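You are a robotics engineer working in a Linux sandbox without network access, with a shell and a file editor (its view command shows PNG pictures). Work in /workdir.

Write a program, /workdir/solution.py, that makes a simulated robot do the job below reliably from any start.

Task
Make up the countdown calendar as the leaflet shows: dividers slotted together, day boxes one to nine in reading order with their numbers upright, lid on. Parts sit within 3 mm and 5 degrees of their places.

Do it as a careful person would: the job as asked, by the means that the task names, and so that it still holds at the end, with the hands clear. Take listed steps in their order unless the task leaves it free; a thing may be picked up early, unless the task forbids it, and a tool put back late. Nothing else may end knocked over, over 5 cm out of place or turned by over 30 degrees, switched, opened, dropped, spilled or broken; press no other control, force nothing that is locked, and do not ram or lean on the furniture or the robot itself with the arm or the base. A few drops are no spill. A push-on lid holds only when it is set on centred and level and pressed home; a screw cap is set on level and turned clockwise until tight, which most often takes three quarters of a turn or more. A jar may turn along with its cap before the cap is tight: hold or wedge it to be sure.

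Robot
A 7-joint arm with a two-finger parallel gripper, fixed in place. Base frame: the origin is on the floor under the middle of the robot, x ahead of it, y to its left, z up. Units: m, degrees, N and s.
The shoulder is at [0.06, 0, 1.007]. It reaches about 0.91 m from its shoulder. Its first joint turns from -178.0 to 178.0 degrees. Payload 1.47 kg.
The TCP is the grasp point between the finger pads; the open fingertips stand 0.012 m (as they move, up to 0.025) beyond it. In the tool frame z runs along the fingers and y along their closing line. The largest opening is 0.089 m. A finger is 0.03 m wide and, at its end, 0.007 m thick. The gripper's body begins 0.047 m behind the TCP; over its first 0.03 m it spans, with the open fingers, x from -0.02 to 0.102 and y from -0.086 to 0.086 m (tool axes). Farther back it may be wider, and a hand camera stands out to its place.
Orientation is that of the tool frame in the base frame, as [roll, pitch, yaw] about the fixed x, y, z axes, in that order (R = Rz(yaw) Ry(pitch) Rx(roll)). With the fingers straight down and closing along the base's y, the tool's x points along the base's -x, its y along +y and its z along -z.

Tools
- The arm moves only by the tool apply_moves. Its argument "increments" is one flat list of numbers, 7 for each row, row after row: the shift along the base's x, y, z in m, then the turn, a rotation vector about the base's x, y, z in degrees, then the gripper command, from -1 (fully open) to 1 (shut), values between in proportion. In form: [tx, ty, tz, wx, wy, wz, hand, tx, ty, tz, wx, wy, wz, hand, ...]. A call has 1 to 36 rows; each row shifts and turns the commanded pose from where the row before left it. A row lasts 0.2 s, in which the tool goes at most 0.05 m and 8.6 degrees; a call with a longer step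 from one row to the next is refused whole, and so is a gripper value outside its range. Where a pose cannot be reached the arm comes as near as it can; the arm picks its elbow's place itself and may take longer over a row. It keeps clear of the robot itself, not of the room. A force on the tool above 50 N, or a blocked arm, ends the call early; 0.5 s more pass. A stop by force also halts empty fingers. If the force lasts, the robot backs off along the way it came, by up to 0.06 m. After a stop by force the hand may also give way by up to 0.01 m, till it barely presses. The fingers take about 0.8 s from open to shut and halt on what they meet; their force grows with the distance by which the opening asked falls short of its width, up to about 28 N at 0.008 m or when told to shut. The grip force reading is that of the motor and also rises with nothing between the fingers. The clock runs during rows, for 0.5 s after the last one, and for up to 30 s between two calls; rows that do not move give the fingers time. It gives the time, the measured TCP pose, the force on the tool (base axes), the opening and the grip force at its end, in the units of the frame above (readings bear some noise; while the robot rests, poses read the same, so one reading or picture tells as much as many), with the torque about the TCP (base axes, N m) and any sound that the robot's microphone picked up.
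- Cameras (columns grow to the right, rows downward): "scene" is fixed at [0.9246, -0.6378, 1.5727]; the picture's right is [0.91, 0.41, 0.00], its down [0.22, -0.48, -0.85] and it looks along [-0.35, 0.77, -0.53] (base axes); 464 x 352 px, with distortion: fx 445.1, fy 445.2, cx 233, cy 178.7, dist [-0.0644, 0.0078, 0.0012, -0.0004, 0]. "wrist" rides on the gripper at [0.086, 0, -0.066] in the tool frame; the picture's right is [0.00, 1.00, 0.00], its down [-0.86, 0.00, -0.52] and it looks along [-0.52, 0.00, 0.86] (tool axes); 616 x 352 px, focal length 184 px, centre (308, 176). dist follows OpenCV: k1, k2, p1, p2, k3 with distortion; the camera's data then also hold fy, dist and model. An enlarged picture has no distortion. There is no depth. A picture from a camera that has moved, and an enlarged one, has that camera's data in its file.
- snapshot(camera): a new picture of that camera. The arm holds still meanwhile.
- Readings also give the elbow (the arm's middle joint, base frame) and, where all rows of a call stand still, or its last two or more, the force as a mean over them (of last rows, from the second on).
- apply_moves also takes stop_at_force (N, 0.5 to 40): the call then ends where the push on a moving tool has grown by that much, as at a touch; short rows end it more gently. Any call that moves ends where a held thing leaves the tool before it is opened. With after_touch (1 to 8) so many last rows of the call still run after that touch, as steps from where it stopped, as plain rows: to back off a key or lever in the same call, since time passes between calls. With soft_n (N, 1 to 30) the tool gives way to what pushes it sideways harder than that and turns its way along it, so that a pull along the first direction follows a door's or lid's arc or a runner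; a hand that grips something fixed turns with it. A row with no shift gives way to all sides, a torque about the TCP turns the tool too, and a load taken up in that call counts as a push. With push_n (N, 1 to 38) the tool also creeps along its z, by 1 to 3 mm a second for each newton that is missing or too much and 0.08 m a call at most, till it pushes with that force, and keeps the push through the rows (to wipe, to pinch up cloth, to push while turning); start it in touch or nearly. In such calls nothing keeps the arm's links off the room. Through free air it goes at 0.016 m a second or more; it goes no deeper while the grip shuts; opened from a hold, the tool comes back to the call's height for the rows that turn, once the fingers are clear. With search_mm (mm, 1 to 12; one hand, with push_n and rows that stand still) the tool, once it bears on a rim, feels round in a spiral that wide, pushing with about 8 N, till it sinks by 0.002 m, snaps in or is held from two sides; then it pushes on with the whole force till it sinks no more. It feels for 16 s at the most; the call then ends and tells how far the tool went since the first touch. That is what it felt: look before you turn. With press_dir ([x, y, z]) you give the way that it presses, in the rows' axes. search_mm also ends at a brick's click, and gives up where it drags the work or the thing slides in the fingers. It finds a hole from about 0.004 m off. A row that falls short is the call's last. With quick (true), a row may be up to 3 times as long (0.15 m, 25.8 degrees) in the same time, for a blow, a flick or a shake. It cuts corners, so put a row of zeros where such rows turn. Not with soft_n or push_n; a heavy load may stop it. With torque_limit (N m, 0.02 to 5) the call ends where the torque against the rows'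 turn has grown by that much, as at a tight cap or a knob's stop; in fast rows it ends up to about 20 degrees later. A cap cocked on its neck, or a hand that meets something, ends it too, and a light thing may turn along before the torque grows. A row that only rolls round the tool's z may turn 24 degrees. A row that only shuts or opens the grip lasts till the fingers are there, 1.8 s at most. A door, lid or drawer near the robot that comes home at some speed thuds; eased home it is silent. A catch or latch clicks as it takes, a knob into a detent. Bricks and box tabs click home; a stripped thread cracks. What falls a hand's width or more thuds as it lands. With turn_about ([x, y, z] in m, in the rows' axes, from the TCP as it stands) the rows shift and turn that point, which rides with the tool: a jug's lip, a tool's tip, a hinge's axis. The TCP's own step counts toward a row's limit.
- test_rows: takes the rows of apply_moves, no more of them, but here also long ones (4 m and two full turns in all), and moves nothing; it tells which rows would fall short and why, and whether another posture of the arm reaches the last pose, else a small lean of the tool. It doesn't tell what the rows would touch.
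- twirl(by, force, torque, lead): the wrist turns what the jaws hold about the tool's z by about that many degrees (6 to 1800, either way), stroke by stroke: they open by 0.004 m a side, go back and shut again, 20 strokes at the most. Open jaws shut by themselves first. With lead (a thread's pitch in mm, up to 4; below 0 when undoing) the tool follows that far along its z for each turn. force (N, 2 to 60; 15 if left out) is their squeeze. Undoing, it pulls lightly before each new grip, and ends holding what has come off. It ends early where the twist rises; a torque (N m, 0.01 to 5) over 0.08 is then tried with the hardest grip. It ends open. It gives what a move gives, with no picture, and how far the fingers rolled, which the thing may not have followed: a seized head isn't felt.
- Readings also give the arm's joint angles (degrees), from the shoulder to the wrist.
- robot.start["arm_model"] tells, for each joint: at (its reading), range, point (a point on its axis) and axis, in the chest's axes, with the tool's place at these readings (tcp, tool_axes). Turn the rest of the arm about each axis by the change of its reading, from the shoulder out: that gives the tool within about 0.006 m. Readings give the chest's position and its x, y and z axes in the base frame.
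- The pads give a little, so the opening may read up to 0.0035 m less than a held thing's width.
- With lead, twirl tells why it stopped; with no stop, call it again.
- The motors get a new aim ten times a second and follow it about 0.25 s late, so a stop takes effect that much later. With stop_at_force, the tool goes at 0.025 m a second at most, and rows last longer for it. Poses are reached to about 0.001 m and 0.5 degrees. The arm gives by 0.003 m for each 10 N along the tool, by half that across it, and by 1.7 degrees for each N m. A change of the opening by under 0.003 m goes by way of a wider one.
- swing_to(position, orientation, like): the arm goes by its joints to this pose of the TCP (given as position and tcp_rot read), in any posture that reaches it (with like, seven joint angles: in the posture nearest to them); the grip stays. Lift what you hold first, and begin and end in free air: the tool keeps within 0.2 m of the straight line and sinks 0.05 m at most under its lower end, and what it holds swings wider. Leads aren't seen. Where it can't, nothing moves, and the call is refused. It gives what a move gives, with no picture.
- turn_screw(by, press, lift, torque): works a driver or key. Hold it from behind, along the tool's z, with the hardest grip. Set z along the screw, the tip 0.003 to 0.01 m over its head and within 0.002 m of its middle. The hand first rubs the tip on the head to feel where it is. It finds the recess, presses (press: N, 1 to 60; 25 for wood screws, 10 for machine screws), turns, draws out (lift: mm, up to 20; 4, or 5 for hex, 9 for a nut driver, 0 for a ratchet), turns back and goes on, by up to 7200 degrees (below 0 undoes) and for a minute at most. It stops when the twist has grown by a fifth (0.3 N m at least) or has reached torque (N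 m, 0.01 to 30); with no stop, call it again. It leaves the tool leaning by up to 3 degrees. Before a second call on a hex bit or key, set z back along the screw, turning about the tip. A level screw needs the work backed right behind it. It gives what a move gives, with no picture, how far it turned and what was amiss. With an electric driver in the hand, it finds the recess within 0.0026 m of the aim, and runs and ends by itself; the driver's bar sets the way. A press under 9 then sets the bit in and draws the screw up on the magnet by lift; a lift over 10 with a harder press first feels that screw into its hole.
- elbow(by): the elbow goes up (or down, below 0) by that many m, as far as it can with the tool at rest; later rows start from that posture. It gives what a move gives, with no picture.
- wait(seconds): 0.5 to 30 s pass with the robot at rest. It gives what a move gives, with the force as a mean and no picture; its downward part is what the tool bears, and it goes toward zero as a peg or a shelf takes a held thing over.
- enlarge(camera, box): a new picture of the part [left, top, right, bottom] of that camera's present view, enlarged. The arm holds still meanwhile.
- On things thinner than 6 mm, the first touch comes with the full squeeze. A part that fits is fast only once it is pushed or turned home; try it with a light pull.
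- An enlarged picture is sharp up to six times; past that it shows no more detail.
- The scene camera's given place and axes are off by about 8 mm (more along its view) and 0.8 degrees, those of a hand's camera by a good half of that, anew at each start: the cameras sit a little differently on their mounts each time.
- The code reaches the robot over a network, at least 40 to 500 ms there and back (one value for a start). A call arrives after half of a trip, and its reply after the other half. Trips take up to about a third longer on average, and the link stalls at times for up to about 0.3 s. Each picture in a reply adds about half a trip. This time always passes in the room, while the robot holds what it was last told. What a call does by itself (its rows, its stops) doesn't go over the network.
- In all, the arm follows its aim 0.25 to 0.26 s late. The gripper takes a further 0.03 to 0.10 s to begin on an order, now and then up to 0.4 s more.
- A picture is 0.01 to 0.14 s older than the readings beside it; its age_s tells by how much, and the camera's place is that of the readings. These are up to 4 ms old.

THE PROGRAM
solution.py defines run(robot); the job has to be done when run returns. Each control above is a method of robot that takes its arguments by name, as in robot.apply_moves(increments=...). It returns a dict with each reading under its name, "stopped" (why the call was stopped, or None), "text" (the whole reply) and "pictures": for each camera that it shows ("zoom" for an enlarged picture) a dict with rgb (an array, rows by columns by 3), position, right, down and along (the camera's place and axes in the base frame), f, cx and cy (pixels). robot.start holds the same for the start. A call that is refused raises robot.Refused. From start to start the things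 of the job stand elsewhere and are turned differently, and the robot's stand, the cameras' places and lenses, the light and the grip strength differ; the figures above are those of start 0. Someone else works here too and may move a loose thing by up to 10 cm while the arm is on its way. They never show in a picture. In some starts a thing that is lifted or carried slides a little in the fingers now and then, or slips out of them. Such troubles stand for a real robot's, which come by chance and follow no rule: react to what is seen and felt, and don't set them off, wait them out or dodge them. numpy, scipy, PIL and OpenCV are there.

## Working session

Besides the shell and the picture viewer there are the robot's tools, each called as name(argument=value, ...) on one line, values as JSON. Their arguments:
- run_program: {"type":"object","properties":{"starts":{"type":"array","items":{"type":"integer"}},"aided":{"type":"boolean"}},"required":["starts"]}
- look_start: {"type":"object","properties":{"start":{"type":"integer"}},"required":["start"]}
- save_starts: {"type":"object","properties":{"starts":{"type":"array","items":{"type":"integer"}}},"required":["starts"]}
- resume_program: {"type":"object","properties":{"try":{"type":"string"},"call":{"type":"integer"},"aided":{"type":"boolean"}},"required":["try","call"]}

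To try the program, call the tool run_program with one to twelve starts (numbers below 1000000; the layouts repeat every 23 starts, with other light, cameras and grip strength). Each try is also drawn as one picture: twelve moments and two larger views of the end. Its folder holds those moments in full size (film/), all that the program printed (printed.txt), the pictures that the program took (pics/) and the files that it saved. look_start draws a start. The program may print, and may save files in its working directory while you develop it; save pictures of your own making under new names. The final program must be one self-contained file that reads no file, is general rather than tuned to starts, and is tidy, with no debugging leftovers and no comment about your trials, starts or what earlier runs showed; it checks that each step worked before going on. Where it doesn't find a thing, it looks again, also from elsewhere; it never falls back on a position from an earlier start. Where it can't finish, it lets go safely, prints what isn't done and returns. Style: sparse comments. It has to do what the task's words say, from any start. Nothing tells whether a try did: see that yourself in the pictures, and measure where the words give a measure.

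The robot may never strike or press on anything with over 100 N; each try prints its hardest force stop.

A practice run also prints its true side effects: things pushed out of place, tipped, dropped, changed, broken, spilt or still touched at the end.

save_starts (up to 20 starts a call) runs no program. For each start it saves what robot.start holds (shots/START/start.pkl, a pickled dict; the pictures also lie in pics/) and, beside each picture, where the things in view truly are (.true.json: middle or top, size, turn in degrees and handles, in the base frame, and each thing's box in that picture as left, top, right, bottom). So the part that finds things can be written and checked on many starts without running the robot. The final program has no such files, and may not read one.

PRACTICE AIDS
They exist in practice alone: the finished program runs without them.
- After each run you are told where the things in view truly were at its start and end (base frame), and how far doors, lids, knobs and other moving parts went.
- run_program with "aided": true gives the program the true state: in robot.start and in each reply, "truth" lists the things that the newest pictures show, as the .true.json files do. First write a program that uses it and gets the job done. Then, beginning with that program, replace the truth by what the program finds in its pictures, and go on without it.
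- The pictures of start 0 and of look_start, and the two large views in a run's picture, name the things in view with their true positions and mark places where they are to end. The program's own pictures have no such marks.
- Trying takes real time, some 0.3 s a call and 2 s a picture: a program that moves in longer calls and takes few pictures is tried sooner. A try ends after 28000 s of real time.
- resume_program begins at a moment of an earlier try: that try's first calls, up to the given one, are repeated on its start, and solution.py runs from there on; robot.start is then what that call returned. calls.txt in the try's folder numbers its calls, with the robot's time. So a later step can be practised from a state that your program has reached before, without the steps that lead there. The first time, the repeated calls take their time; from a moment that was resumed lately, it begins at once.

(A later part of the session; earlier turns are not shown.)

View /workdir/runs/034_start101/film.png

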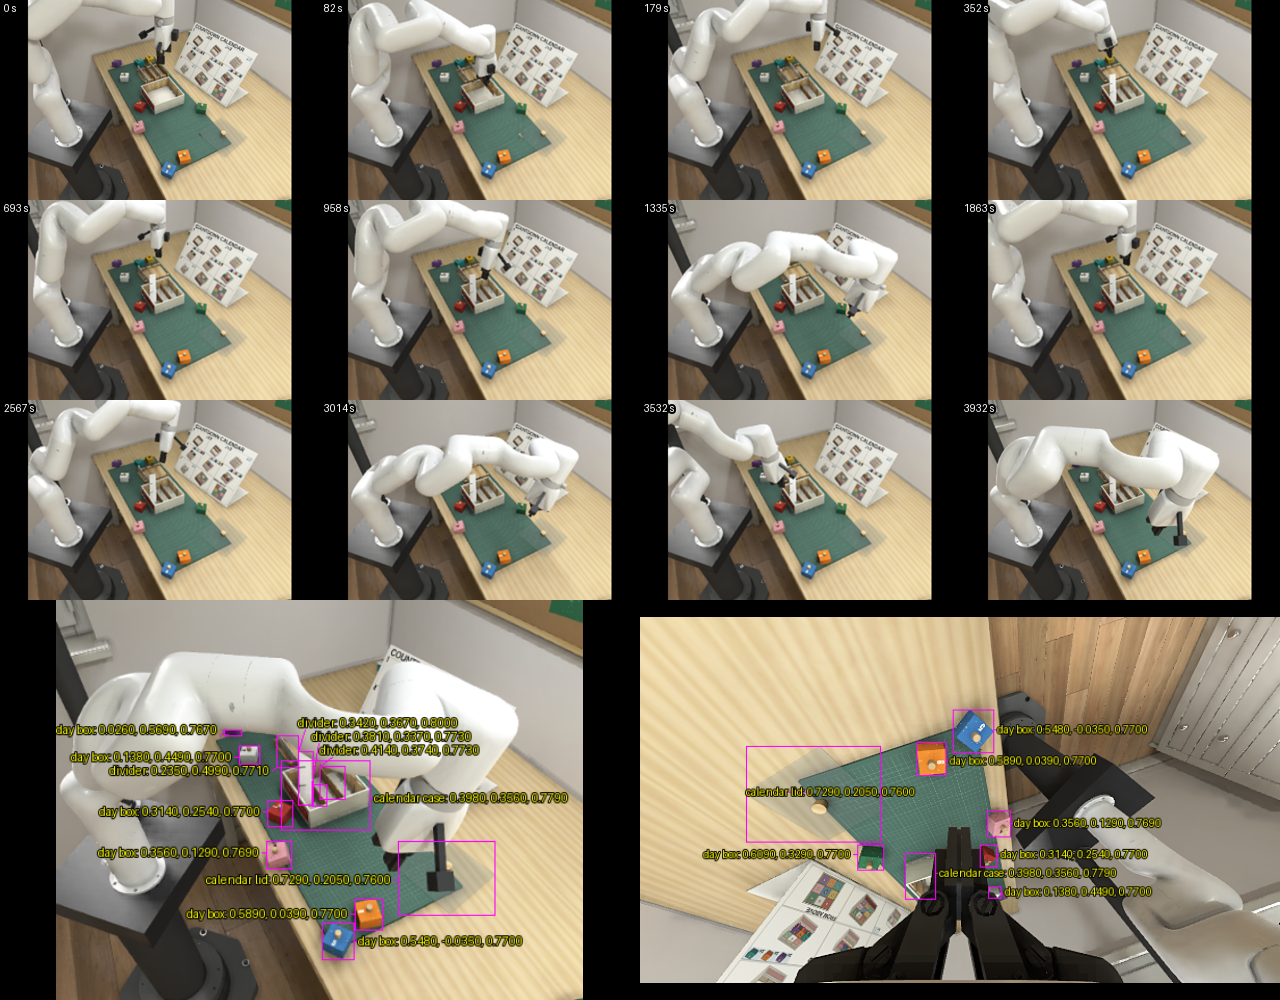

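```bash
cd /workdir && cp -r src /tmp/src_034 && mkdir -p dev/backup && cp solution.py dev/backup/solution_034.py && cat src/60_parts.py
```

```text
# The tool's pose in the part's frame, the width between the pads, and how much further they feel for the ground.
Grasp = namedtuple("Grasp", "cost tool width feel", defaults=[0.0])


def pinch(point, yaw, lean, width):
    """The tool with its fingertips' middle at the point, leaning about the closing line with the camera's side up."""
    R = rz(yaw) @ DOWN @ turn([0, lean, 0])
    return Pose(point - fingertip(width) * R[:, 2], R)


def knob_pinch(base, yaw, lean, width):
    """A grasp of a knob that keeps the fingertips' lower corner just clear of its base."""
    aside = rz(yaw) @ [-0.006 * np.clip(lean / 25, -1, 1), 0, 0.015 * abs(np.sin(np.radians(lean)))]
    return pinch(base + aside, yaw, lean, width)


class Part:
    """A thing to be put into the case.

    seats are its right poses in the case's frame. gates are the heights above the seat at which it enters a narrow
    place, each with the way to keep to there. play tells in which directions it can be caught at a gate, and by how
    much it is shifted then. centre is the point that the fingers close on, with room to spare before they do.
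    A tumbled part is one that has fallen and may lie in any attitude, up to a height of tallest; clutter lies round
    it. The hand slants by steepest at most when it grasps."""
    centre, tallest, steepest = np.zeros(3), 0.0, 53

    def __init__(self, job):
        self.job, self.arm = job, job.arm
        self.near, self.parked, self.tumbled = None, None, False
        self.failed, self.clutter = [], []

    def __str__(self):
        return self.name

    def onward_cost(self, grasp):
        return 22 * (self.job.seat_for(self, grasp.tool.inv(), 0.003) is None)

    def gripped(self, held):
        """The pose in the tool's frame after the pads have centred and squared the part."""
        axis = held.R[:, 2]
        R = turn(np.degrees(np.cross(axis, unit(axis * [1, 0, 1])))) @ held.R
        return Pose(held(self.centre) * [1, 0, 1] - R @ self.centre, R)

    def vantage(self, pose, grasp):
        """Where the hand takes a last look before it grasps."""
        return (pose @ grasp).raised(self.standoff)

    def ways(self, pose, tool):
        """The direction from which the fingers come, and the one in which they lift."""
        back = -tool.R[:, 2] if self.tumbled else pose.R[:, 2]
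        return back, unit(back + UP)

    def in_hand(self, held):
        return held

    def thread(self, seat):
        """Lowers the part through its gates. Returns None if it got home, or else the force that stopped it."""
        job, arm = self.job, self.arm
        goal = job.case @ seat @ job.held.inv()
        legs = []
        for height, way in self.gates:
            lane = goal.moved(job.case.R @ way)
            above, below = lane.raised(height + 0.003), lane.raised(max(height - 0.003, 0.002))
            legs += [(above, 0.003, True), (below, 0.0008, False)]
        legs += [(goal.raised(0.004), 0.0025, False), (goal.raised(-0.005), 0.001, False)]
        for pose, speed, exact in legs:
            if pose.p[2] > arm.aim.p[2] + 0.001 and not exact:
                continue
            push = job.lower(pose, speed, self.force)
            if push is not None:
                # The part may have slid down between the pads, so it can be home while the hand is still high.
                return None if arm.pose.p[2] < goal.p[2] + 0.022 else push
            if exact:
                arm.settle(pose)
        return None

    def caught_side(self, seat, push):
        """The side or corner at which the part bears, in its own frame."""
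        job, arm = self.job, self.arm
        depth = (arm.pose @ job.held)(self.shape)[:, 2].min() - arm.pose.p[2]
        torque = arm.torque() - np.cross(depth * UP, push)
        side = (job.case @ seat).inv()(arm.pose.p + np.cross(UP, torque) / push[2]) * (self.play > 0)
        return np.where(np.abs(side) > 0.45 * np.abs(side).max(), np.sign(side), 0)

    def insert(self, seat):
        for _ in range(3):
            push = self.thread(seat)
            if push is None:
                return True
            self.job.held = self.job.held @ Pose(self.play * self.caught_side(seat, push))
            self.job.go(self.arm.aim.raised(0.004), speed=0.002)
        return False

    def parking_places(self):
        """Lists of poses on the board; first those from which the part comes to stand upright."""
        def badness(R):
            tilt = Pose(R=R).tilt
            return tilt if tilt < 40 else 100 + abs(tilt - 90)

        spots = list(self.job.free_spots(np.linalg.norm(self.shape[0, :2])))
        for R in sorted((DOWN @ turn([0, lean, 0]) @ self.job.held.R for lean in range(-24, 49, 3)), key=badness):
            body = self.shape @ R.T
            rest = Pose(-flat(body.mean(0)) - body[:, 2].min() * UP, R)
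            for spot in spots:
                yield [Pose(spot, rz(a)) @ rest for a in range(0, 360, 20)]


class Divider(Part):
    """One that has fallen flat is taken by its long edges, stood on end against the case's wall and grasped anew by
    its faces. If it can't go in from there, it is first stood across a corner of the case."""
    width, room, standoff, hover, force = CARD_THICK, 0.014, 0.046, 0.012, 3.0
    tallest, steepest = 2 * CARD_HALF + 0.01, 77
    shape = corners(CARD_HALF, CARD_THICK / 2, -CARD_HEIGHT, 0)
    gates = [(CASE_DEPTH, np.zeros(3))]
    play = np.array([0.0012, 0, 0])

    def __init__(self, job, kind, side):
        super().__init__(job)
        self.kind, self.paint, self.name = kind, card_paint(kind, job.white), f"a {kind} divider"
        frame = Pose(R=rz(0 if kind == "brown" else 90))
        self.seats = [frame @ Pose([0, side * PITCH / 2, CARD_HEIGHT - CASE_DEPTH], rz(a)) for a in (0, 180)]
        self.blocks = [(self.seats[0] @ CARD_MIDDLE, np.array([CARD_HALF, CARD_THICK / 2, CARD_HEIGHT / 2]))]
        self.home = self.stations = None

    def locate(self):
        """Looks where it was last left, then in the rack, then all over the board."""
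        job = self.job
        self.home, self.stations, self.clutter, self.tumbled = None, None, [], True
        if self.near is not None:
            job.check_case(job.look_at(job.case(CASE_TOP), 0.24))
            pose = self.parked and self.measure(self.parked) or self.search(self.near) or self.search(self.near, 60, 36)
            if pose:
                return pose
        if job.find_rack({self.kind, "grey"}) and self.kind in job.racked:
            self.tumbled = False
            return job.rack @ Pose([0, RACK_SLOTS[job.racked.index(self.kind)], 0])
        places = [job.board([x, y, 0]) for x in (-0.3, -0.15, 0, 0.15, 0.3) for y in (-0.07, 0.08)]
        for near in sorted(places, key=lambda place: np.linalg.norm(place - (job.rack or job.case).p)):
            pose = self.search(near)
            if pose:
                return pose
        raise Setback(f"{self} was not found")

    def search(self, near, bearing=0, askew=24):
        job = self.job
        middle = flat(near) + (job.board.p[2] + 0.04) * UP
        side = rz(bearing) @ self.arm.outward(middle)
        views = job.look_round(middle + corners(0.115, 0.115, 0, 0), 0.22, side, 120, (askew - 12, askew))
        axis = np.outer([-0.06, 0, 0.06], [1, 0, 0]) + CARD_MIDDLE.p
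        racked = rack_blocks(job.rack, ["any"] * 4) if job.rack else []

        def lies_in(blocks, card):
            return all(distance_to(blocks, card(axis[[i]])) < 0.003 for i in range(3))

        cards = find_loose_cards(views, self.kind, job.white, middle + 0.02 * UP) if views else []
        cards = [card for card in cards if not lies_in(job.blocks, job.case.inv() @ card)]
        for card in sorted(cards, key=lambda card: lies_in(racked, card))[:2]:
            card = self.measure(card)
            if card:
                self.clutter = [block for block in job.clutter(views, card(axis)) if not lies_in([block], card)]
                return card
        return None

    def measure(self, guess):
        job = self.job
        face = guess.R[:, 1] * np.sign(guess.R[2, 1])
        side = unit(flat(face) + 0.2 * self.arm.outward(guess.p))
        views = job.look_round(guess(self.shape), 0.2, side, 70, (24, 36))
        card, support = fit_loose_card(views, guess, self.kind, job.white) if views else (None, 0)
        if support < 0.5:
            return None
        job.peak = card(self.shape)[:, 2].max()
        plate = card @ CARD_MIDDLE
        if abs(plate.R[2, 2]) < 0.08 and abs(plate.R[2, 1]) > 0.9:
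            # One that lies almost flat does lie flat.
            plate = plate.moved(spin=np.degrees(np.cross(plate.R[:, 2], unit(flat(plate.R[:, 2])))))
        return plate @ CARD_MIDDLE.inv()

    def face_pinches(self, leans, places, depth, rolls=(0,)):
        for yaw, lean, along, roll in product((0, 180), leans, places, rolls):
            tool = Pose(R=turn([roll, 0, 0])) @ pinch(np.array([along, 0, -depth]), yaw, lean, self.width)
            yield Grasp(abs(lean) + 1500 * min(abs(along), 0.005 + abs(along) / 3) + 2 * abs(roll), tool, self.width)

    def edge_pinches(self, places):
        for face, yaw, lean, along in product((90, -90), (0, 180), range(-30, 41, 10), places):
            for depth, feel in ((0.008, 0), (0.005, 0), (0.001, 0.004), (-0.002, 0.006)):
                tool = CARD_MIDDLE @ Pose(R=turn([face, 0, 0])) @ pinch([along, 0, -depth], yaw, lean, CARD_HEIGHT)
                yield Grasp(0.3 * abs(lean) + 300 * abs(along) + 2000 * (0.008 - depth), tool, CARD_HEIGHT, feel)

    def grasps(self):
        if not self.tumbled:
            yield from self.face_pinches(range(0, 36, 5), (0, -0.006, 0.006), 0.02, (0, -4, 4))
            return
        places = np.arange(-3, 4) * 0.015
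        over = CARD_MIDDLE @ Pose(R=turn([180, 0, 0])) @ CARD_MIDDLE.inv()
        for grasp in self.face_pinches((-25, *range(-20, 51, 10)), (*places, -0.006, 0.006), 0.015, (0, -12, 12)):
            yield from (grasp, grasp._replace(tool=over @ grasp.tool))
        yield from self.edge_pinches(places)

    def find_stations(self):
        """Lists of poses to set the divider down in, each with the cost of getting from there to its seat."""
        job = self.job
        across_corner = [job.case @ Pose(R=rz(a)) @ Pose([0, 0.052, CARD_HEIGHT], rz(b))
                         for a, b in product((45, 135, 225, 315), (0, 180))]
        wall = Pose([0, LINER_IN, -LINER_DROP], turn([-5.5, 0, 0]))
        upright = wall @ Pose((CARD_HALF - CASE_DEPTH + LINER_DROP) * UP, turn([0, 90, 0]))
        on_end = [job.case @ Pose(R=rz(a)) @ upright @ Pose(R=turn([b, 0, 0]) @ rz(c)) @ CARD_MIDDLE.inv()
                  for a, b, c in product((0, 90, 180, 270), (0, 180), (0, 180))]

        def within_reach(leans, places):
            tools = [grasp.tool for grasp in self.face_pinches(leans, places, 0.015)]
            return [pose for pose in on_end if any(job.can_grasp(self, pose @ tool, self.width) for tool in tools)]

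        return [(40, across_corner), (60, within_reach((-20, -25), [0])), (90, within_reach((40, 50), (-0.03, 0.03)))]

    def onward_cost(self, grasp):
        job, held = self.job, grasp.tool.inv()
        if job.seat_for(self, held, 0.003):
            return 0
        self.stations = self.stations or self.find_stations()
        for cost, poses in self.stations:
            tool = job.parking_tool(poses, held, grasp.width + self.room + 0.002)
            if tool:
                return cost + 0.5 * slant(-tool.R[:, 2])
        return np.inf

    def vantage(self, pose, grasp):
        """The camera stays over the divider, so that it doesn't see an end face."""
        if self.tumbled:
            return pose @ grasp @ Pose(-self.standoff * UP)
        tool = super().vantage(pose, grasp)
        along = pose.inv()((tool @ self.arm.mount).p)[0]
        return tool.moved((np.clip(along, -0.058, 0.058) - along) * pose.R[:, 0])

    def ways(self, pose, tool):
        return super().ways(pose, tool)[0], UP

    def confirm(self, pose):
        if self.tumbled:
            return pose
        view = self.arm.look(pose(self.shape), 20)
        pose, support = fit_card(view, pose, self.paint)
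        ends = [card_end(view, pose, side, 0.0015, self.paint).weight[0] for side in (1, -1)]
        self.home = pose
        return pose if support > 0.5 and min(ends) > 0.5 else None

    def gripped(self, held):
        axis = held.R[:, np.abs(held.R[1]).argmax()]
        R = turn(np.degrees(np.cross(axis * np.sign(axis[1]), [0, 1, 0]))) @ held.R
        return Pose((held @ CARD_MIDDLE).p * [1, 0, 1], R) @ CARD_MIDDLE.inv()

    def parking_places(self):
        if self.home and self.job.seat_for(self, self.job.held):
            yield [self.home]
        yield from (poses for _, poses in self.find_stations())

    def seated(self, seat):
        return self.job.lies_flush(seat, 5)


class DayBox(Part):
    width, room, standoff, hover, force = 2 * KNOB_RADIUS, 0.015, 0.040, 0.012, 2.5
    shape = corners(BOX_HALF, BOX_HALF, -BOX_HEIGHT, 0)
    surroundings = corners(0.05, 0.05, -0.02, 0)
    centre = KNOB_AT + 0.006 * UP
    play = np.array([0.0008, 0.0008, 0])

    def __init__(self, job, number):
        super().__init__(job)
        self.paint, self.name = BoxPaint(number, job.white), f"day box {number}"
        cell = np.array([(number - 1) % 3 - 1, 1 - (number - 1) // 3, 0])
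        self.seat = Pose(PITCH * cell + (BOX_HEIGHT - CASE_DEPTH) * UP)
        self.gates = [(CASE_DEPTH - LINER_DROP, -0.001 * cell)] * int(cell.any()) + [(CARD_HEIGHT, 0.0004 * cell)]
        self.blocks = [(self.seat @ Pose(BOX_MIDDLE), np.array([BOX_HALF, BOX_HALF, BOX_HEIGHT / 2])),
                       (self.seat @ Pose(self.centre), np.array([KNOB_RADIUS, KNOB_RADIUS, KNOB_HEIGHT / 2]))]
        self.view, self.vain = None, []

    @property
    def seats(self):
        """A tumbled box has to be set down the right way up and found anew before it can go in."""
        return [] if self.tumbled else [self.seat]

    def gripped(self, held):
        return held if self.tumbled else super().gripped(held)

    def spot(self, views, count):
        """Places far off the board, and those that were looked at in vain, come last."""
        board = self.job.board
        plan = Plan(board @ Pose([0, 0.07, BOX_HEIGHT - 0.004]), 0.56, 0.28, 0.0025)
        doubt = 3 * np.clip(np.abs(board.inv()(plan.points)[..., :2]) - BOARD_HALF - 0.03, 0, 0.1).max(-1)
        for point in self.vain:
            doubt += 0.3 * (np.linalg.norm(plan.points - point, axis=-1) < 0.04)
        return [point + 0.004 * UP for score, point in spot_box(views, self.paint, plan, count, doubt) if score > 0]

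    def places(self):
        yield from self.spot(self.job.overview, 2) if self.near is None else [self.near]
        yield from self.spot(self.job.look_over(), 5)

    def upright_box(self, view, near):
        pose, support = find_box(view, self.paint, near, 0.025)
        self.view, self.tumbled = view, False
        return pose if support > 0.55 and number_by_colour(view, pose, self.job.white) == self.paint.number else None

    def any_box(self, view, near):
        """A box in any attitude, looked at from three sides that the case doesn't hide."""
        job, paint = self.job, BoxPaint(self.paint.number, self.job.white, 0.91)
        (score, near), = spot_box([view], paint, Plan(Pose(near), 0.09, 0.09, 0.002), 1)
        if score < 0.12:
            return None
        away = max((job.case.R @ rz(a)[:, 0] for a in (0, 90, 180, 270)), key=lambda way: way @ (near - job.case.p))
        views = job.look_round(near + self.surroundings, 0.18, away, 80)
        if not views:
            return None
        pose, support = find_tumbled_box(views, paint, near, job.white, job.case)
        for view in views:
            upright = self.upright_box(view, pose(BOX_MIDDLE) - BOX_MIDDLE if support > 0.5 else near)
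            if upright and fit_box(views, upright, paint, knob=False)[1] > support - 0.1:
                return upright
        self.tumbled = True
        return pose if support > 0.5 else None

    def locate(self):
        untouched = self.near is None
        for near in self.places():
            view = self.job.look_at(near + self.surroundings, 0.18)
            pose = view and (untouched and self.upright_box(view, near) or self.any_box(view, near))
            if pose:
                return pose
            self.vain.append(near)
        raise Setback(f"{self} was not found")

    def grasps(self):
        for yaw in range(0, 360, 15):
            for lean in (0, 6, 12, 18, 24, 30, 36, 42, -10, -20):
                cost = 1.5 * abs(lean) + 0.1 * abs(wrap(yaw, 90))
                yield Grasp(cost, knob_pinch(KNOB_AT + 0.002 * UP, yaw, lean, self.width), self.width)
        if self.tumbled:
            yield from self.righting_grasps()

    def righting_grasps(self):
        def awkward(lean):
            """The hand can lean further with its camera on the upper side."""
            return 0.1 * abs(lean) + max(abs(lean) - (80 if lean > 0 else 55), 0)

        for yaw, lean in product(range(0, 360, 15), (50, 60, 70, 80, 90, -40, -50, -60, -70, -80, -90)):
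            yield Grasp(85 + awkward(lean), knob_pinch(0.002 * UP, yaw, lean, self.width), self.width)
        for yaw, lean, shift in product(range(0, 360, 90), range(-170, 181, 10), (0, 0.009, -0.009)):
            tool = pinch(BOX_MIDDLE + shift * UP, yaw, lean, 2 * BOX_HALF)
            yield Grasp(70 + awkward(lean) + 1000 * abs(shift), tool.moved(-0.005 * tool.R[:, 2]), 2 * BOX_HALF)
        for yaw, lean in product((0, 180), range(0, 360, 15)):
            tool = Pose(R=turn([90, 0, 0])) @ pinch(np.zeros(3), yaw, lean, BOX_HEIGHT)
            yield Grasp(170 + abs(wrap(lean, 90)), tool.moved(BOX_MIDDLE - 0.01 * tool.R[:, 2]), BOX_HEIGHT)

    def confirm(self, pose):
        if self.tumbled:
            return pose
        view = self.arm.look(pose(self.shape), 20)
        alone, support = fit_box([view], pose, self.paint, (4, 4, 2, 2, 2, 4))
        both, agreement = fit_box([view, self.view], alone, self.paint, reaches=(0.0015, 0.001, 0.0007))
        return both if min(support, agreement) > 0.5 else None

    def in_hand(self, held):
        tool = self.arm.pose
        view = self.arm.look((tool @ held)(self.shape), 20)
        best = (None, 0.45)
        for slide, pitch, spin in [(0, 0, 0), (4, 0, 0), (0, 12, 0), (0, -12, 0), (0, 0, 12), (0, 0, -12)]:
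            start = held.moved([0, 0, slide / 1000], [0, pitch, spin])
            pose, support = fit_box([view], tool @ self.gripped(start), self.paint, (2, 0.3, 2, 0.4, 4, 4), axes=tool.R)
            if support > best[1]:
                best = (tool.inv() @ pose, support)
            if support > 0.75:
                break
        return best[0]

    def seated(self, seat):
        view = self.arm.look(seat(self.shape), 20)
        pose, support = fit_box([view], seat, self.paint, (2, 2, 1, 1, 1, 2), (0.002, 0.0012, 0.001),
                                hidden=lambda points: points[:, 2] < seat.p[2] - 0.003)
        if number_by_colour(view, pose, self.job.white) != self.paint.number:
            return False
        if support > 0.3 and np.linalg.norm(pose.p - seat.p) < 0.003:
            return True
        return self.job.lies_flush(seat @ Pose(KNOB_AT + KNOB_HEIGHT * UP), 4)


class Lid(Part):
    name = "the lid"
    width, room, standoff, hover, force = 2 * LID_KNOB_RADIUS, 0.019, 0.065, 0.05, 2.5
    shape = corners(LID_HALF, LID_HALF, -LID_THICK, 0)
    centre, tallest = 0.014 * UP, 0.11
    resting = [Pose((LID_THICK - LINER_DROP) * UP, rz(a)) for a in (0, 90, 180, 270)]
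    blocks = []
    view = None

    @property
    def seats(self):
        """The turn of a tumbled lid is not known, so it has to be laid on the board and found anew."""
        return [] if self.tumbled else self.resting

    def places(self):
        job = self.job
        if self.near is not None:
            yield self.near
        level = job.board.raised(LID_THICK)
        found = [spot_lid(view, level, 0.5, 0.26, job.white, job.case) for view in job.look_over()]
        yield from (pose.p for score, pose in sorted(found, key=lambda f: -f[0]) if score > 0.15)
        yield from (job.case.p, job.board([-0.25, 0, 0]), job.board([0.25, 0, 0]))

    def level_lid(self, near):
        job = self.job
        self.view, self.tumbled = job.look_at(near + corners(0.11, 0.11, 0, 0), 0.26), False
        if self.view is None:
            return None
        score, pose = spot_lid(self.view, Pose(near), 0.04, 0.04, job.white)
        pose, knob, edges = fit_lid([self.view], pose, job.white)
        return pose if score > 0.2 and knob > 0.6 and edges > 0.4 else None

    def any_lid(self, near):
        """A lid that may lean or lie on other things, found by its knob."""
        job = self.job
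        middle, side = flat(near) + (job.board.p[2] + 0.055) * UP, self.arm.outward(near)
        views = job.look_round(middle + corners(0.13, 0.13, 0, 0), 0.24, side, 120)
        score, top = spot_knob_top(views, middle, 0.17, 0.045, job.white)
        views = job.look_round(top + corners(0.035, 0.035, -0.02, 0), 0.18, side, 120, (18, 30)) if score > 0.4 else []
        if not views:
            return None
        pose, support = fit_leaning_lid(views, spot_knob_top(views, top, 0.03, 0.016, job.white)[1])
        if support < 0.55:
            return None
        level = pose.tilt < 6 and pose.p[2] < job.board.p[2] + 0.01 and self.level_lid(pose.p)
        self.tumbled, job.peak = not level, pose(self.shape)[:, 2].max()
        return level or pose

    def locate(self):
        at_rest = self.near is None or self.parked
        for near in self.places():
            on_board = flat(near) + (self.job.board.p[2] + LID_THICK) * UP
            pose = at_rest and self.level_lid(on_board) or self.any_lid(near)
            if pose:
                return pose
        raise Setback("the lid was not found")

    def grasps(self):
        for yaw in range(45, 360, 90):
            for lean in (0, 6, 12, 18, 24, 30, 36):
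                yield Grasp(1.5 * lean, knob_pinch(0.006 * UP, yaw, lean, self.width), self.width)

    def confirm(self, pose):
        if self.tumbled:
            return pose
        better, knob, edges = fit_lid([self.arm.look(), self.view], pose, self.job.white)
        return better if knob > 0.6 and edges > 0.25 else None

    def insert(self, seat):
        """Dips one corner into the case, slides it into the case's corner and lays the lid down."""
        job, arm = self.job, self.arm
        goal = job.case @ seat
        low = unit(flat((goal @ job.held.inv()).R[:, 1]))
        dip = 2.5 * np.cross(UP, low)
        start = goal.moved(-0.005 * low, dip).raised(LINER_DROP) @ job.held.inv()
        if job.lower(start.raised(0.014), 0.004, self.force) is not None:
            return False
        arm.settle(start.raised(0.014))
        if job.lower(start.raised(-0.004), 0.0008, self.force) is None:
            return False
        touch = arm.pose.p[2] - start.p[2]
        arm.settle(start.raised(touch + 0.0013), 0.0005)
        for shift in (0.0084, -0.0012):
            job.go(arm.aim.moved(shift * low), speed=0.001, rest=1)
        level = goal.moved(0.0022 * low).raised(touch) @ job.held.inv()
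        if job.lower(level.raised(0.003), 0.0005, self.force) is None:
            job.lower(level.raised(-0.004), 0.0008, self.force)
        return arm.pose.p[2] < level.p[2] + 0.002

    def seated(self, seat):
        return self.job.lies_flush(seat.raised(LID_KNOB_HEIGHT), 12)
```

```bash
cd /workdir && sed -n 1,260p runs/034_start101/calls.txt | paste -sd' ' | fold -w 220; cat dev/harness.py; cat dev/build.sh; cat dev/x_base.py
```

```text
1 4.8 s apply_moves 2 5.1 s snapshot 3 7.9 s apply_moves 4 8.2 s snapshot 5 11.0 s apply_moves 6 11.3 s snapshot 7 20.4 s apply_moves 8 20.7 s enlarge 9 23.7 s apply_moves 10 24.0 s enlarge 11 27.6 s apply_moves 12 27.8 
s enlarge 13 31.4 s apply_moves 14 31.6 s enlarge 15 36.2 s apply_moves 16 36.5 s enlarge 17 40.0 s apply_moves 18 40.3 s enlarge 19 46.1 s apply_moves 20 46.4 s enlarge 21 52.9 s apply_moves 22 53.2 s enlarge 23 57.5 s 
apply_moves 24 59.1 s apply_moves 25 60.4 s apply_moves 26 60.6 s enlarge 27 63.1 s apply_moves 28 64.3 s apply_moves 29 65.5 s apply_moves 30 69.0 s apply_moves 31 70.2 s apply_moves 32 71.4 s apply_moves 33 72.8 s appl
y_moves 34 74.8 s apply_moves 35 76.5 s apply_moves 36 79.1 s apply_moves 37 80.4 s apply_moves 38 81.6 s apply_moves 39 81.9 s snapshot 40 83.3 s apply_moves 41 84.9 s apply_moves 42 86.1 s apply_moves 43 87.3 s apply_m
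oves 44 89.8 s apply_moves 45 94.0 s apply_moves 46 96.0 s apply_moves 47 97.4 s apply_moves 48 99.5 s apply_moves 49 101.6 s apply_moves 50 103.3 s apply_moves 51 104.9 s apply_moves 52 106.3 s apply_moves 53 107.4 s ap
ply_moves 54 108.6 s apply_moves 55 109.8 s apply_moves 56 111.8 s apply_moves 57 115.8 s apply_moves 58 117.8 s apply_moves 59 119.6 s apply_moves 60 121.0 s apply_moves 61 123.0 s apply_moves 62 123.3 s enlarge 63 127.
3 s apply_moves 64 128.8 s elbow 65 130.4 s apply_moves 66 131.6 s apply_moves 67 132.0 s enlarge 68 134.5 s apply_moves 69 135.7 s apply_moves 70 139.1 s apply_moves 71 140.3 s apply_moves 72 141.7 s apply_moves 73 143.
7 s apply_moves 74 145.2 s apply_moves 75 147.6 s apply_moves 76 149.0 s apply_moves 77 150.9 s apply_moves 78 152.3 s apply_moves 79 152.7 s enlarge 80 158.1 s apply_moves 81 158.4 s enlarge 82 160.8 s apply_moves 83 16
1.1 s enlarge 84 166.4 s apply_moves 85 166.7 s enlarge 86 178.5 s apply_moves 87 178.8 s enlarge 88 181.1 s apply_moves 89 181.4 s enlarge 90 185.2 s apply_moves 91 185.5 s enlarge 92 189.6 s apply_moves 93 191.0 s appl
y_moves 94 192.2 s apply_moves 95 194.0 s apply_moves 96 195.2 s apply_moves 97 196.4 s apply_moves 98 197.6 s apply_moves 99 201.0 s apply_moves 100 202.2 s apply_moves 101 203.4 s apply_moves 102 204.8 s apply_moves 10
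3 206.2 s apply_moves 104 207.8 s apply_moves 105 209.2 s apply_moves 106 210.5 s apply_moves 107 214.0 s apply_moves 108 214.3 s enlarge 109 217.2 s apply_moves 110 217.4 s enlarge 111 221.4 s apply_moves 112 221.7 s en
large 113 225.6 s apply_moves 114 226.1 s enlarge 115 237.3 s apply_moves 116 237.6 s enlarge 117 240.2 s apply_moves 118 240.4 s enlarge 119 243.6 s apply_moves 120 243.8 s enlarge 121 248.8 s apply_moves 122 250.0 s ap
ply_moves 123 251.1 s apply_moves 124 252.4 s apply_moves 125 254.2 s apply_moves 126 255.4 s apply_moves 127 256.6 s apply_moves 128 260.0 s apply_moves 129 261.3 s apply_moves 130 262.6 s apply_moves 131 264.6 s apply_
moves 132 266.2 s apply_moves 133 268.8 s apply_moves 134 270.6 s apply_moves 135 271.9 s apply_moves 136 272.2 s snapshot 137 273.6 s apply_moves 138 275.0 s apply_moves 139 276.2 s apply_moves 140 277.4 s apply_moves 1
41 278.6 s apply_moves 142 281.0 s apply_moves 143 282.5 s apply_moves 144 284.5 s apply_moves 145 287.9 s apply_moves 146 289.9 s apply_moves 147 291.2 s apply_moves 148 293.2 s apply_moves 149 295.0 s apply_moves 150 2
96.6 s apply_moves 151 298.0 s apply_moves 152 299.2 s apply_moves 153 300.4 s apply_moves 154 302.3 s apply_moves 155 304.3 s apply_moves 156 306.1 s apply_moves 157 308.0 s apply_moves 158 308.3 s enlarge 159 314.1 s a
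pply_moves 160 314.4 s enlarge 161 316.6 s apply_moves 162 316.8 s enlarge 163 322.1 s apply_moves 164 322.3 s enlarge 165 333.9 s apply_moves 166 334.1 s enlarge 167 338.8 s apply_moves 168 339.1 s enlarge 169 342.9 s a
pply_moves 170 343.2 s enlarge 171 352.2 s apply_moves 172 352.5 s enlarge 173 358.6 s apply_moves 174 358.8 s enlarge 175 362.6 s apply_moves 176 362.9 s enlarge 177 366.7 s apply_moves 178 367.0 s enlarge 179 377.2 s a
pply_moves 180 377.5 s enlarge 181 380.2 s apply_moves 182 380.4 s enlarge 183 385.7 s apply_moves 184 385.9 s enlarge 185 396.2 s apply_moves 186 397.7 s elbow 187 398.0 s enlarge 188 402.0 s apply_moves 189 402.3 s enl
arge 190 406.1 s apply_moves 191 406.4 s enlarge 192 418.3 s apply_moves 193 418.6 s enlarge 194 420.4 s apply_moves 195 420.7 s enlarge 196 423.9 s apply_moves 197 424.2 s enlarge 198 427.2 s apply_moves 199 427.5 s enl
arge 200 431.4 s apply_moves 201 431.7 s enlarge 202 435.5 s apply_moves 203 435.8 s enlarge 204 446.4 s apply_moves 205 446.7 s enlarge 206 449.1 s apply_moves 207 449.4 s enlarge 208 454.8 s apply_moves 209 455.1 s enl
arge 210 467.3 s apply_moves 211 467.6 s enlarge 212 471.0 s apply_moves 213 471.2 s enlarge 214 474.2 s apply_moves 215 475.2 s apply_moves 216 475.5 s enlarge 217 480.2 s apply_moves 218 480.5 s enlarge 219 483.9 s app
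ly_moves 220 484.1 s enlarge 221 487.3 s apply_moves 222 488.3 s apply_moves 223 488.6 s enlarge 224 494.0 s apply_moves 225 494.3 s enlarge 226 496.7 s apply_moves 227 497.0 s enlarge 228 502.3 s apply_moves 229 502.6 s
 enlarge 230 517.5 s apply_moves 231 517.9 s enlarge 232 521.7 s apply_moves 233 522.0 s enlarge 234 526.0 s apply_moves 235 526.2 s enlarge 236 538.0 s apply_moves 237 538.3 s enlarge 238 542.3 s apply_moves 239 542.6 s
 enlarge 240 546.4 s apply_moves 241 546.6 s enlarge 242 553.2 s apply_moves 243 554.6 s elbow 244 554.8 s enlarge 245 562.6 s apply_moves 246 563.9 s elbow 247 564.1 s enlarge 248 566.6 s apply_moves 249 566.9 s enlarge
 250 569.5 s apply_moves 251 569.8 s enlarge 252 573.8 s apply_moves 253 574.1 s enlarge 254 579.0 s apply_moves 255 580.6 s elbow 256 580.9 s enlarge 257 589.9 s apply_moves 258 590.1 s enlarge 259 594.0 s apply_moves 2
60 594.5 s enlarge


import pickle,time,traceback
_DATA=[];_OUT=None;_CTX=['start'];_JOB=[None];_TRUTH=[None]
def _f(x):
    if isinstance(x,Pose): return 'P(%.1f %.1f %.1f y%.1f t%.1f)'%(*x.p*1e3,x.yaw if x.R[2,2]>0 else hand_angles(x)[0],min(x.tilt,180-x.tilt))
    if isinstance(x,np.ndarray): return '['+' '.join('%.1f'%v for v in x.ravel()[:8]*1e3)+']'
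    if isinstance(x,(float,np.floating)): return '%.3g'%x
    if isinstance(x,(tuple,list)): return '('+' '.join(_f(v) for v in x)+')'
    if isinstance(x,View): return 'V%d'%getattr(x,'n',-1)
    if isinstance(x,Part): return x.name
    return str(x)
def _log(*a): print(*[_f(x) for x in a],file=_OUT,flush=True)
def _near(p,name):
    T=[t for t in (_TRUTH[0] or []) if t['name'].split()[-1]==name]
    if not T: return None
    return min(T,key=lambda t:np.linalg.norm(np.array(t['centre'])-p))
def _vs(part,pose):
    if pose is None or not _TRUTH[0]: return ''
    name,dz,per={'Divider':('divider',-.017,180),'DayBox':('box',-.0098,360),'Lid':('lid',.0095,90)}[type(part).__name__]
    c=pose([0,0,dz]); t=_near(c,name)
    return 'no truth' if t is None else 'ERR %s yaw %.1f tilt %.1f/%s'%(_f(c-np.array(t['centre'])),wrap(pose.yaw-t['yaw'],per),pose.tilt,t['tilt'])
def _wrap(cls,name,show=None):
    f=getattr(cls,name)
    def g(self,*a,**k):
        _CTX.append(name); t0=time.process_time()
        try: r=f(self,*a,**k)
        except Exception as e:
            if not getattr(e,'seen',0): _log(' '*len(_CTX)+name,'RAISED',repr(e)[:200],'' if isinstance(e,(Setback,Trouble)) else traceback.format_exc()); e.seen=1
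            raise
        finally: _CTX.pop()
        if show:
            s=show(self,r,*a)
            if s is not None: _log(' '*len(_CTX)+name,*s,*(['cpu%.0f'%(time.process_time()-t0)] if time.process_time()-t0>8 else []))
        return r
    setattr(cls,name,g)
class _Spy:
    def __init__(s,r): s._r=r; s.start=r.start; s.n=0; s.Refused=r.Refused
    def __getattr__(s,n):
        f=getattr(s._r,n)
        def g(**k):
            r=f(**k); s.n+=1
            if r.get('truth') is not None and n in('snapshot','enlarge'): _TRUTH[0]=r['truth']
            st=r.get('stopped')
            if st and 'changed by as much' not in st: _log('   !!',s.n,st[:200],'open',r.get('opening'))
            for line in r['text'].split('\n'):
                if any(w in line for w in('sound','heard','click','thud','crack')): _log('   ~~',s.n,line[:150])
            return r
        return g
_look=Arm.look
def _look2(self,*a,**k):
    v=_look(self,*a,**k); v.n=len(_DATA); j=_JOB[0]
    ok,buf=cv2.imencode('.png',v.rgb.astype(np.uint8))
    _DATA.append(dict(tag='/'.join(_CTX[1:]),png=buf,f=v.f[0],cx=v.centre[0]+.5,cy=v.centre[1]+.5,position=v.told.p,right=v.told.R[:,0],down=v.told.R[:,1],along=v.told.R[:,2],cam=(v.cam.p,v.cam.R),truth=_TRUTH[0],tool=(v.tool.p,v.tool.R),opening=v.opening,
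        info=dict(call=self.robot.n,part=_PART[0],white=j.white,case=j.case and (j.case.p,j.case.R),board=j.board and (j.board.p,j.board.R),held=j.held and (j.held.p,j.held.R))))
    return v
Arm.look=_look2
_PART=[None];_GO_ON=True
_inst=Job.install
def _inst2(self,part,*a):
    _PART[0]=part.name; _log('==',part.name,'call',self.robot.n,'view',len(_DATA),'t',self.arm.reading['clock'])
    r=_inst(self,part,*a)
    if not r: _log('XX FAILED',part.name)
    return r
Job.install=_inst2
_SUP=[]
_fp=fit_pose
def fit_pose(*a,**k):
    r=_fp(*a,**k); _SUP.append(r[1]); return r
def _sup(n): return 'sup '+' '.join('%.2f'%s for s in _SUP[-n:])+' V%d'%(len(_DATA)-1)
_ls=label_share
def label_share(*a):
    r=_ls(*a); _log('  label',r); return r
_wrap(Job,'calibrate',lambda s,r:(s.case,'mount',s.arm.mount.p,'white',s.white,'board',s.board))
_wrap(Job,'find_label',lambda s,r:(s.case,))
_wrap(Job,'find_case',lambda s,r:(s.case,))
_wrap(Job,'look_over',lambda s,r:('V%d'%(len(_DATA)-1),))
_wrap(Job,'find_rack',lambda s,r,e:(r,''.join((k or '-')[0] for k in s.racked)))
_wrap(Divider,'measure',lambda s,r,g:(_vs(s,r),'moved',r and (r@CARD_MIDDLE).p-(g@CARD_MIDDLE).p,_sup(1)))
_wrap(Divider,'search',lambda s,r,*g:None if r else ('nothing','V%d'%(len(_DATA)-1)))
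_wrap(Job,'choose_grasp',lambda s,r,part,pose:('none',) if r is None else (r.cost,r.tool,r.width*1e3,*(['tumbled slant %.0f roll %.0f'%(slant(-(pose@r.tool).R[:,2]),s.arm.roll(pose@r.tool))] if part.tumbled else [])))
_wrap(Job,'pick',lambda s,r,part:(s.held.inv(),'open',s.arm.opening*1e3))
_wrap(Job,'sight');_wrap(Job,'make_up');_wrap(Job,'prepare')
_wrap(Lid,'level_lid',lambda s,r,n:None if r else ('none',_sup(2)))
_wrap(Lid,'any_lid',lambda s,r,n:(r,_vs(s,r),s.tumbled,_sup(1)))
_wrap(Job,'nudge',lambda s,r,b:(s.case.inv()(b.mean(0)),s.case.inv()@s.arm.pose))
_wrap(Job,'put_aside',lambda s,r:('done',s.case.inv()@s.part.parked,'slant %.0f'%slant(-s.arm.aim.R[:,2]),'j7',s.arm.reading['joint angles'][6],'model',s.arm.roll(s.arm.aim)))
_wrap(Part,'caught_side',lambda s,r,*a:(r/1e3,))
_wrap(Job,'lower',lambda s,r,goal,*a:None if r is None or s.held is None else ('bears: part',s.case.inv()@s.arm.pose@s.held,'F',r/1e3))
_wrap(Job,'lies_flush',lambda s,r,top,*a:(r,'%.1f'%((s.arm.aim.p[2]-0.02-fingertip(0)-top.p[2])*1e3)))
_wrap(Job,'unwind',lambda s,r,*a:('UNWOUND',s.arm.reading['joint angles']))
_wrap(Part,'thread',lambda s,r,seat:('in' if r is None else 'CAUGHT','off seat',(s.job.case@seat).inv()@s.arm.pose@s.job.held))
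_wrap(Lid,'insert',lambda s,r,seat:('in' if r else 'CAUGHT','off seat',(s.job.case@seat).inv()@s.arm.pose@s.job.held))
_wrap(DayBox,'in_hand',lambda s,r,held,*a:(None,_sup(1)) if r is None else ('change',r.p-held.p,rotvec(r.R@held.R.T)/1e3,_vs(s,s.arm.pose@r),_sup(2)))
_mv=Arm.move
def _mv2(self,*a,**k):
    r=_mv(self,*a,**k)
    if self.stopped==self.FELL_SHORT: _log('   !! short',self.robot.n,'/'.join(_CTX[1:]),self.pose,a[0] if a else None,self.reading['joint angles'])
    return r
Arm.move=_mv2
for _c in (Divider,DayBox,Lid):
    _wrap(_c,'locate',lambda s,r:(r,_vs(s,r),_sup(1)))
    _wrap(_c,'confirm',lambda s,r,p:(r,_vs(s,r),_sup(2)))
    _wrap(_c,'seated',lambda s,r,seat:(r,_vs(s,seat),_sup(1)))
_init=Job.__init__
def _init2(self,robot): _JOB[0]=self; _init(self,robot)
Job.__init__=_init2
_run=run
def run(robot):
    global _OUT
    _OUT=open('log.txt','w'); t0=time.time()
    try: _run(_Spy(robot))
    except Exception: _log(traceback.format_exc()); raise
    finally:
        _log('END calls',_JOB[0].robot.n,'views',len(_DATA),'cpu',time.process_time())
        pickle.dump(_DATA,open('views.pkl','wb'))
cd /workdir; cat src/*.py dev/harness.py $1 > solution.py; python3 -c "import ast;ast.parse(open('/workdir/solution.py').read())"


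_DROPS=(0,2)
def _drop(job,part,frac):
    arm=job.arm
    job.pick(part)
    seat=job.seat_for(part,job.held)
    hover=(job.case@seat@job.held.inv()).raised(part.hover-seat.p[2]-part.shape[:,2].min())
    h=max(hover.p[2],job.clear_height([arm.aim,hover]))
    job.go(arm.aim.raised(h-arm.aim.p[2]),speed=0.02)
    path=arm.path_to(hover.raised(h-hover.p[2]),0.03,6.0)
    k=int(round(frac*(len(path)-1))) if frac>0 else max(int(np.argmin([abs(np.linalg.norm(flat(p.p-job.case.p))+frac) for p in path]))-2,0)
    _log('drop at row',k,'of',len(path)); path=path[:k+4]+[path[:k+4][-1]]*3
    rows=[[*step(a,b),1.0 if i<k else grip_for(part.width+0.006)] for i,(a,b) in enumerate(pairs(path))]
    arm.take(job.robot.apply_moves(increments=np.ravel(rows[-36:]).tolist())); arm.aim=arm.pose; arm.grip=grip_for(part.width+0.006)
    arm.opening=0
    try: job.check_hold()
    except Setback: pass
_pk=Job.pick
def _pk2(self,part):
    _pk(self,part)
    if part.tumbled:
        self.go(None,rest=2); self.arm.look(); _log('  in hand',_vs(part,self.arm.pose@self.held),'V%d'%(len(_DATA)-1))
Job.pick=_pk2
```

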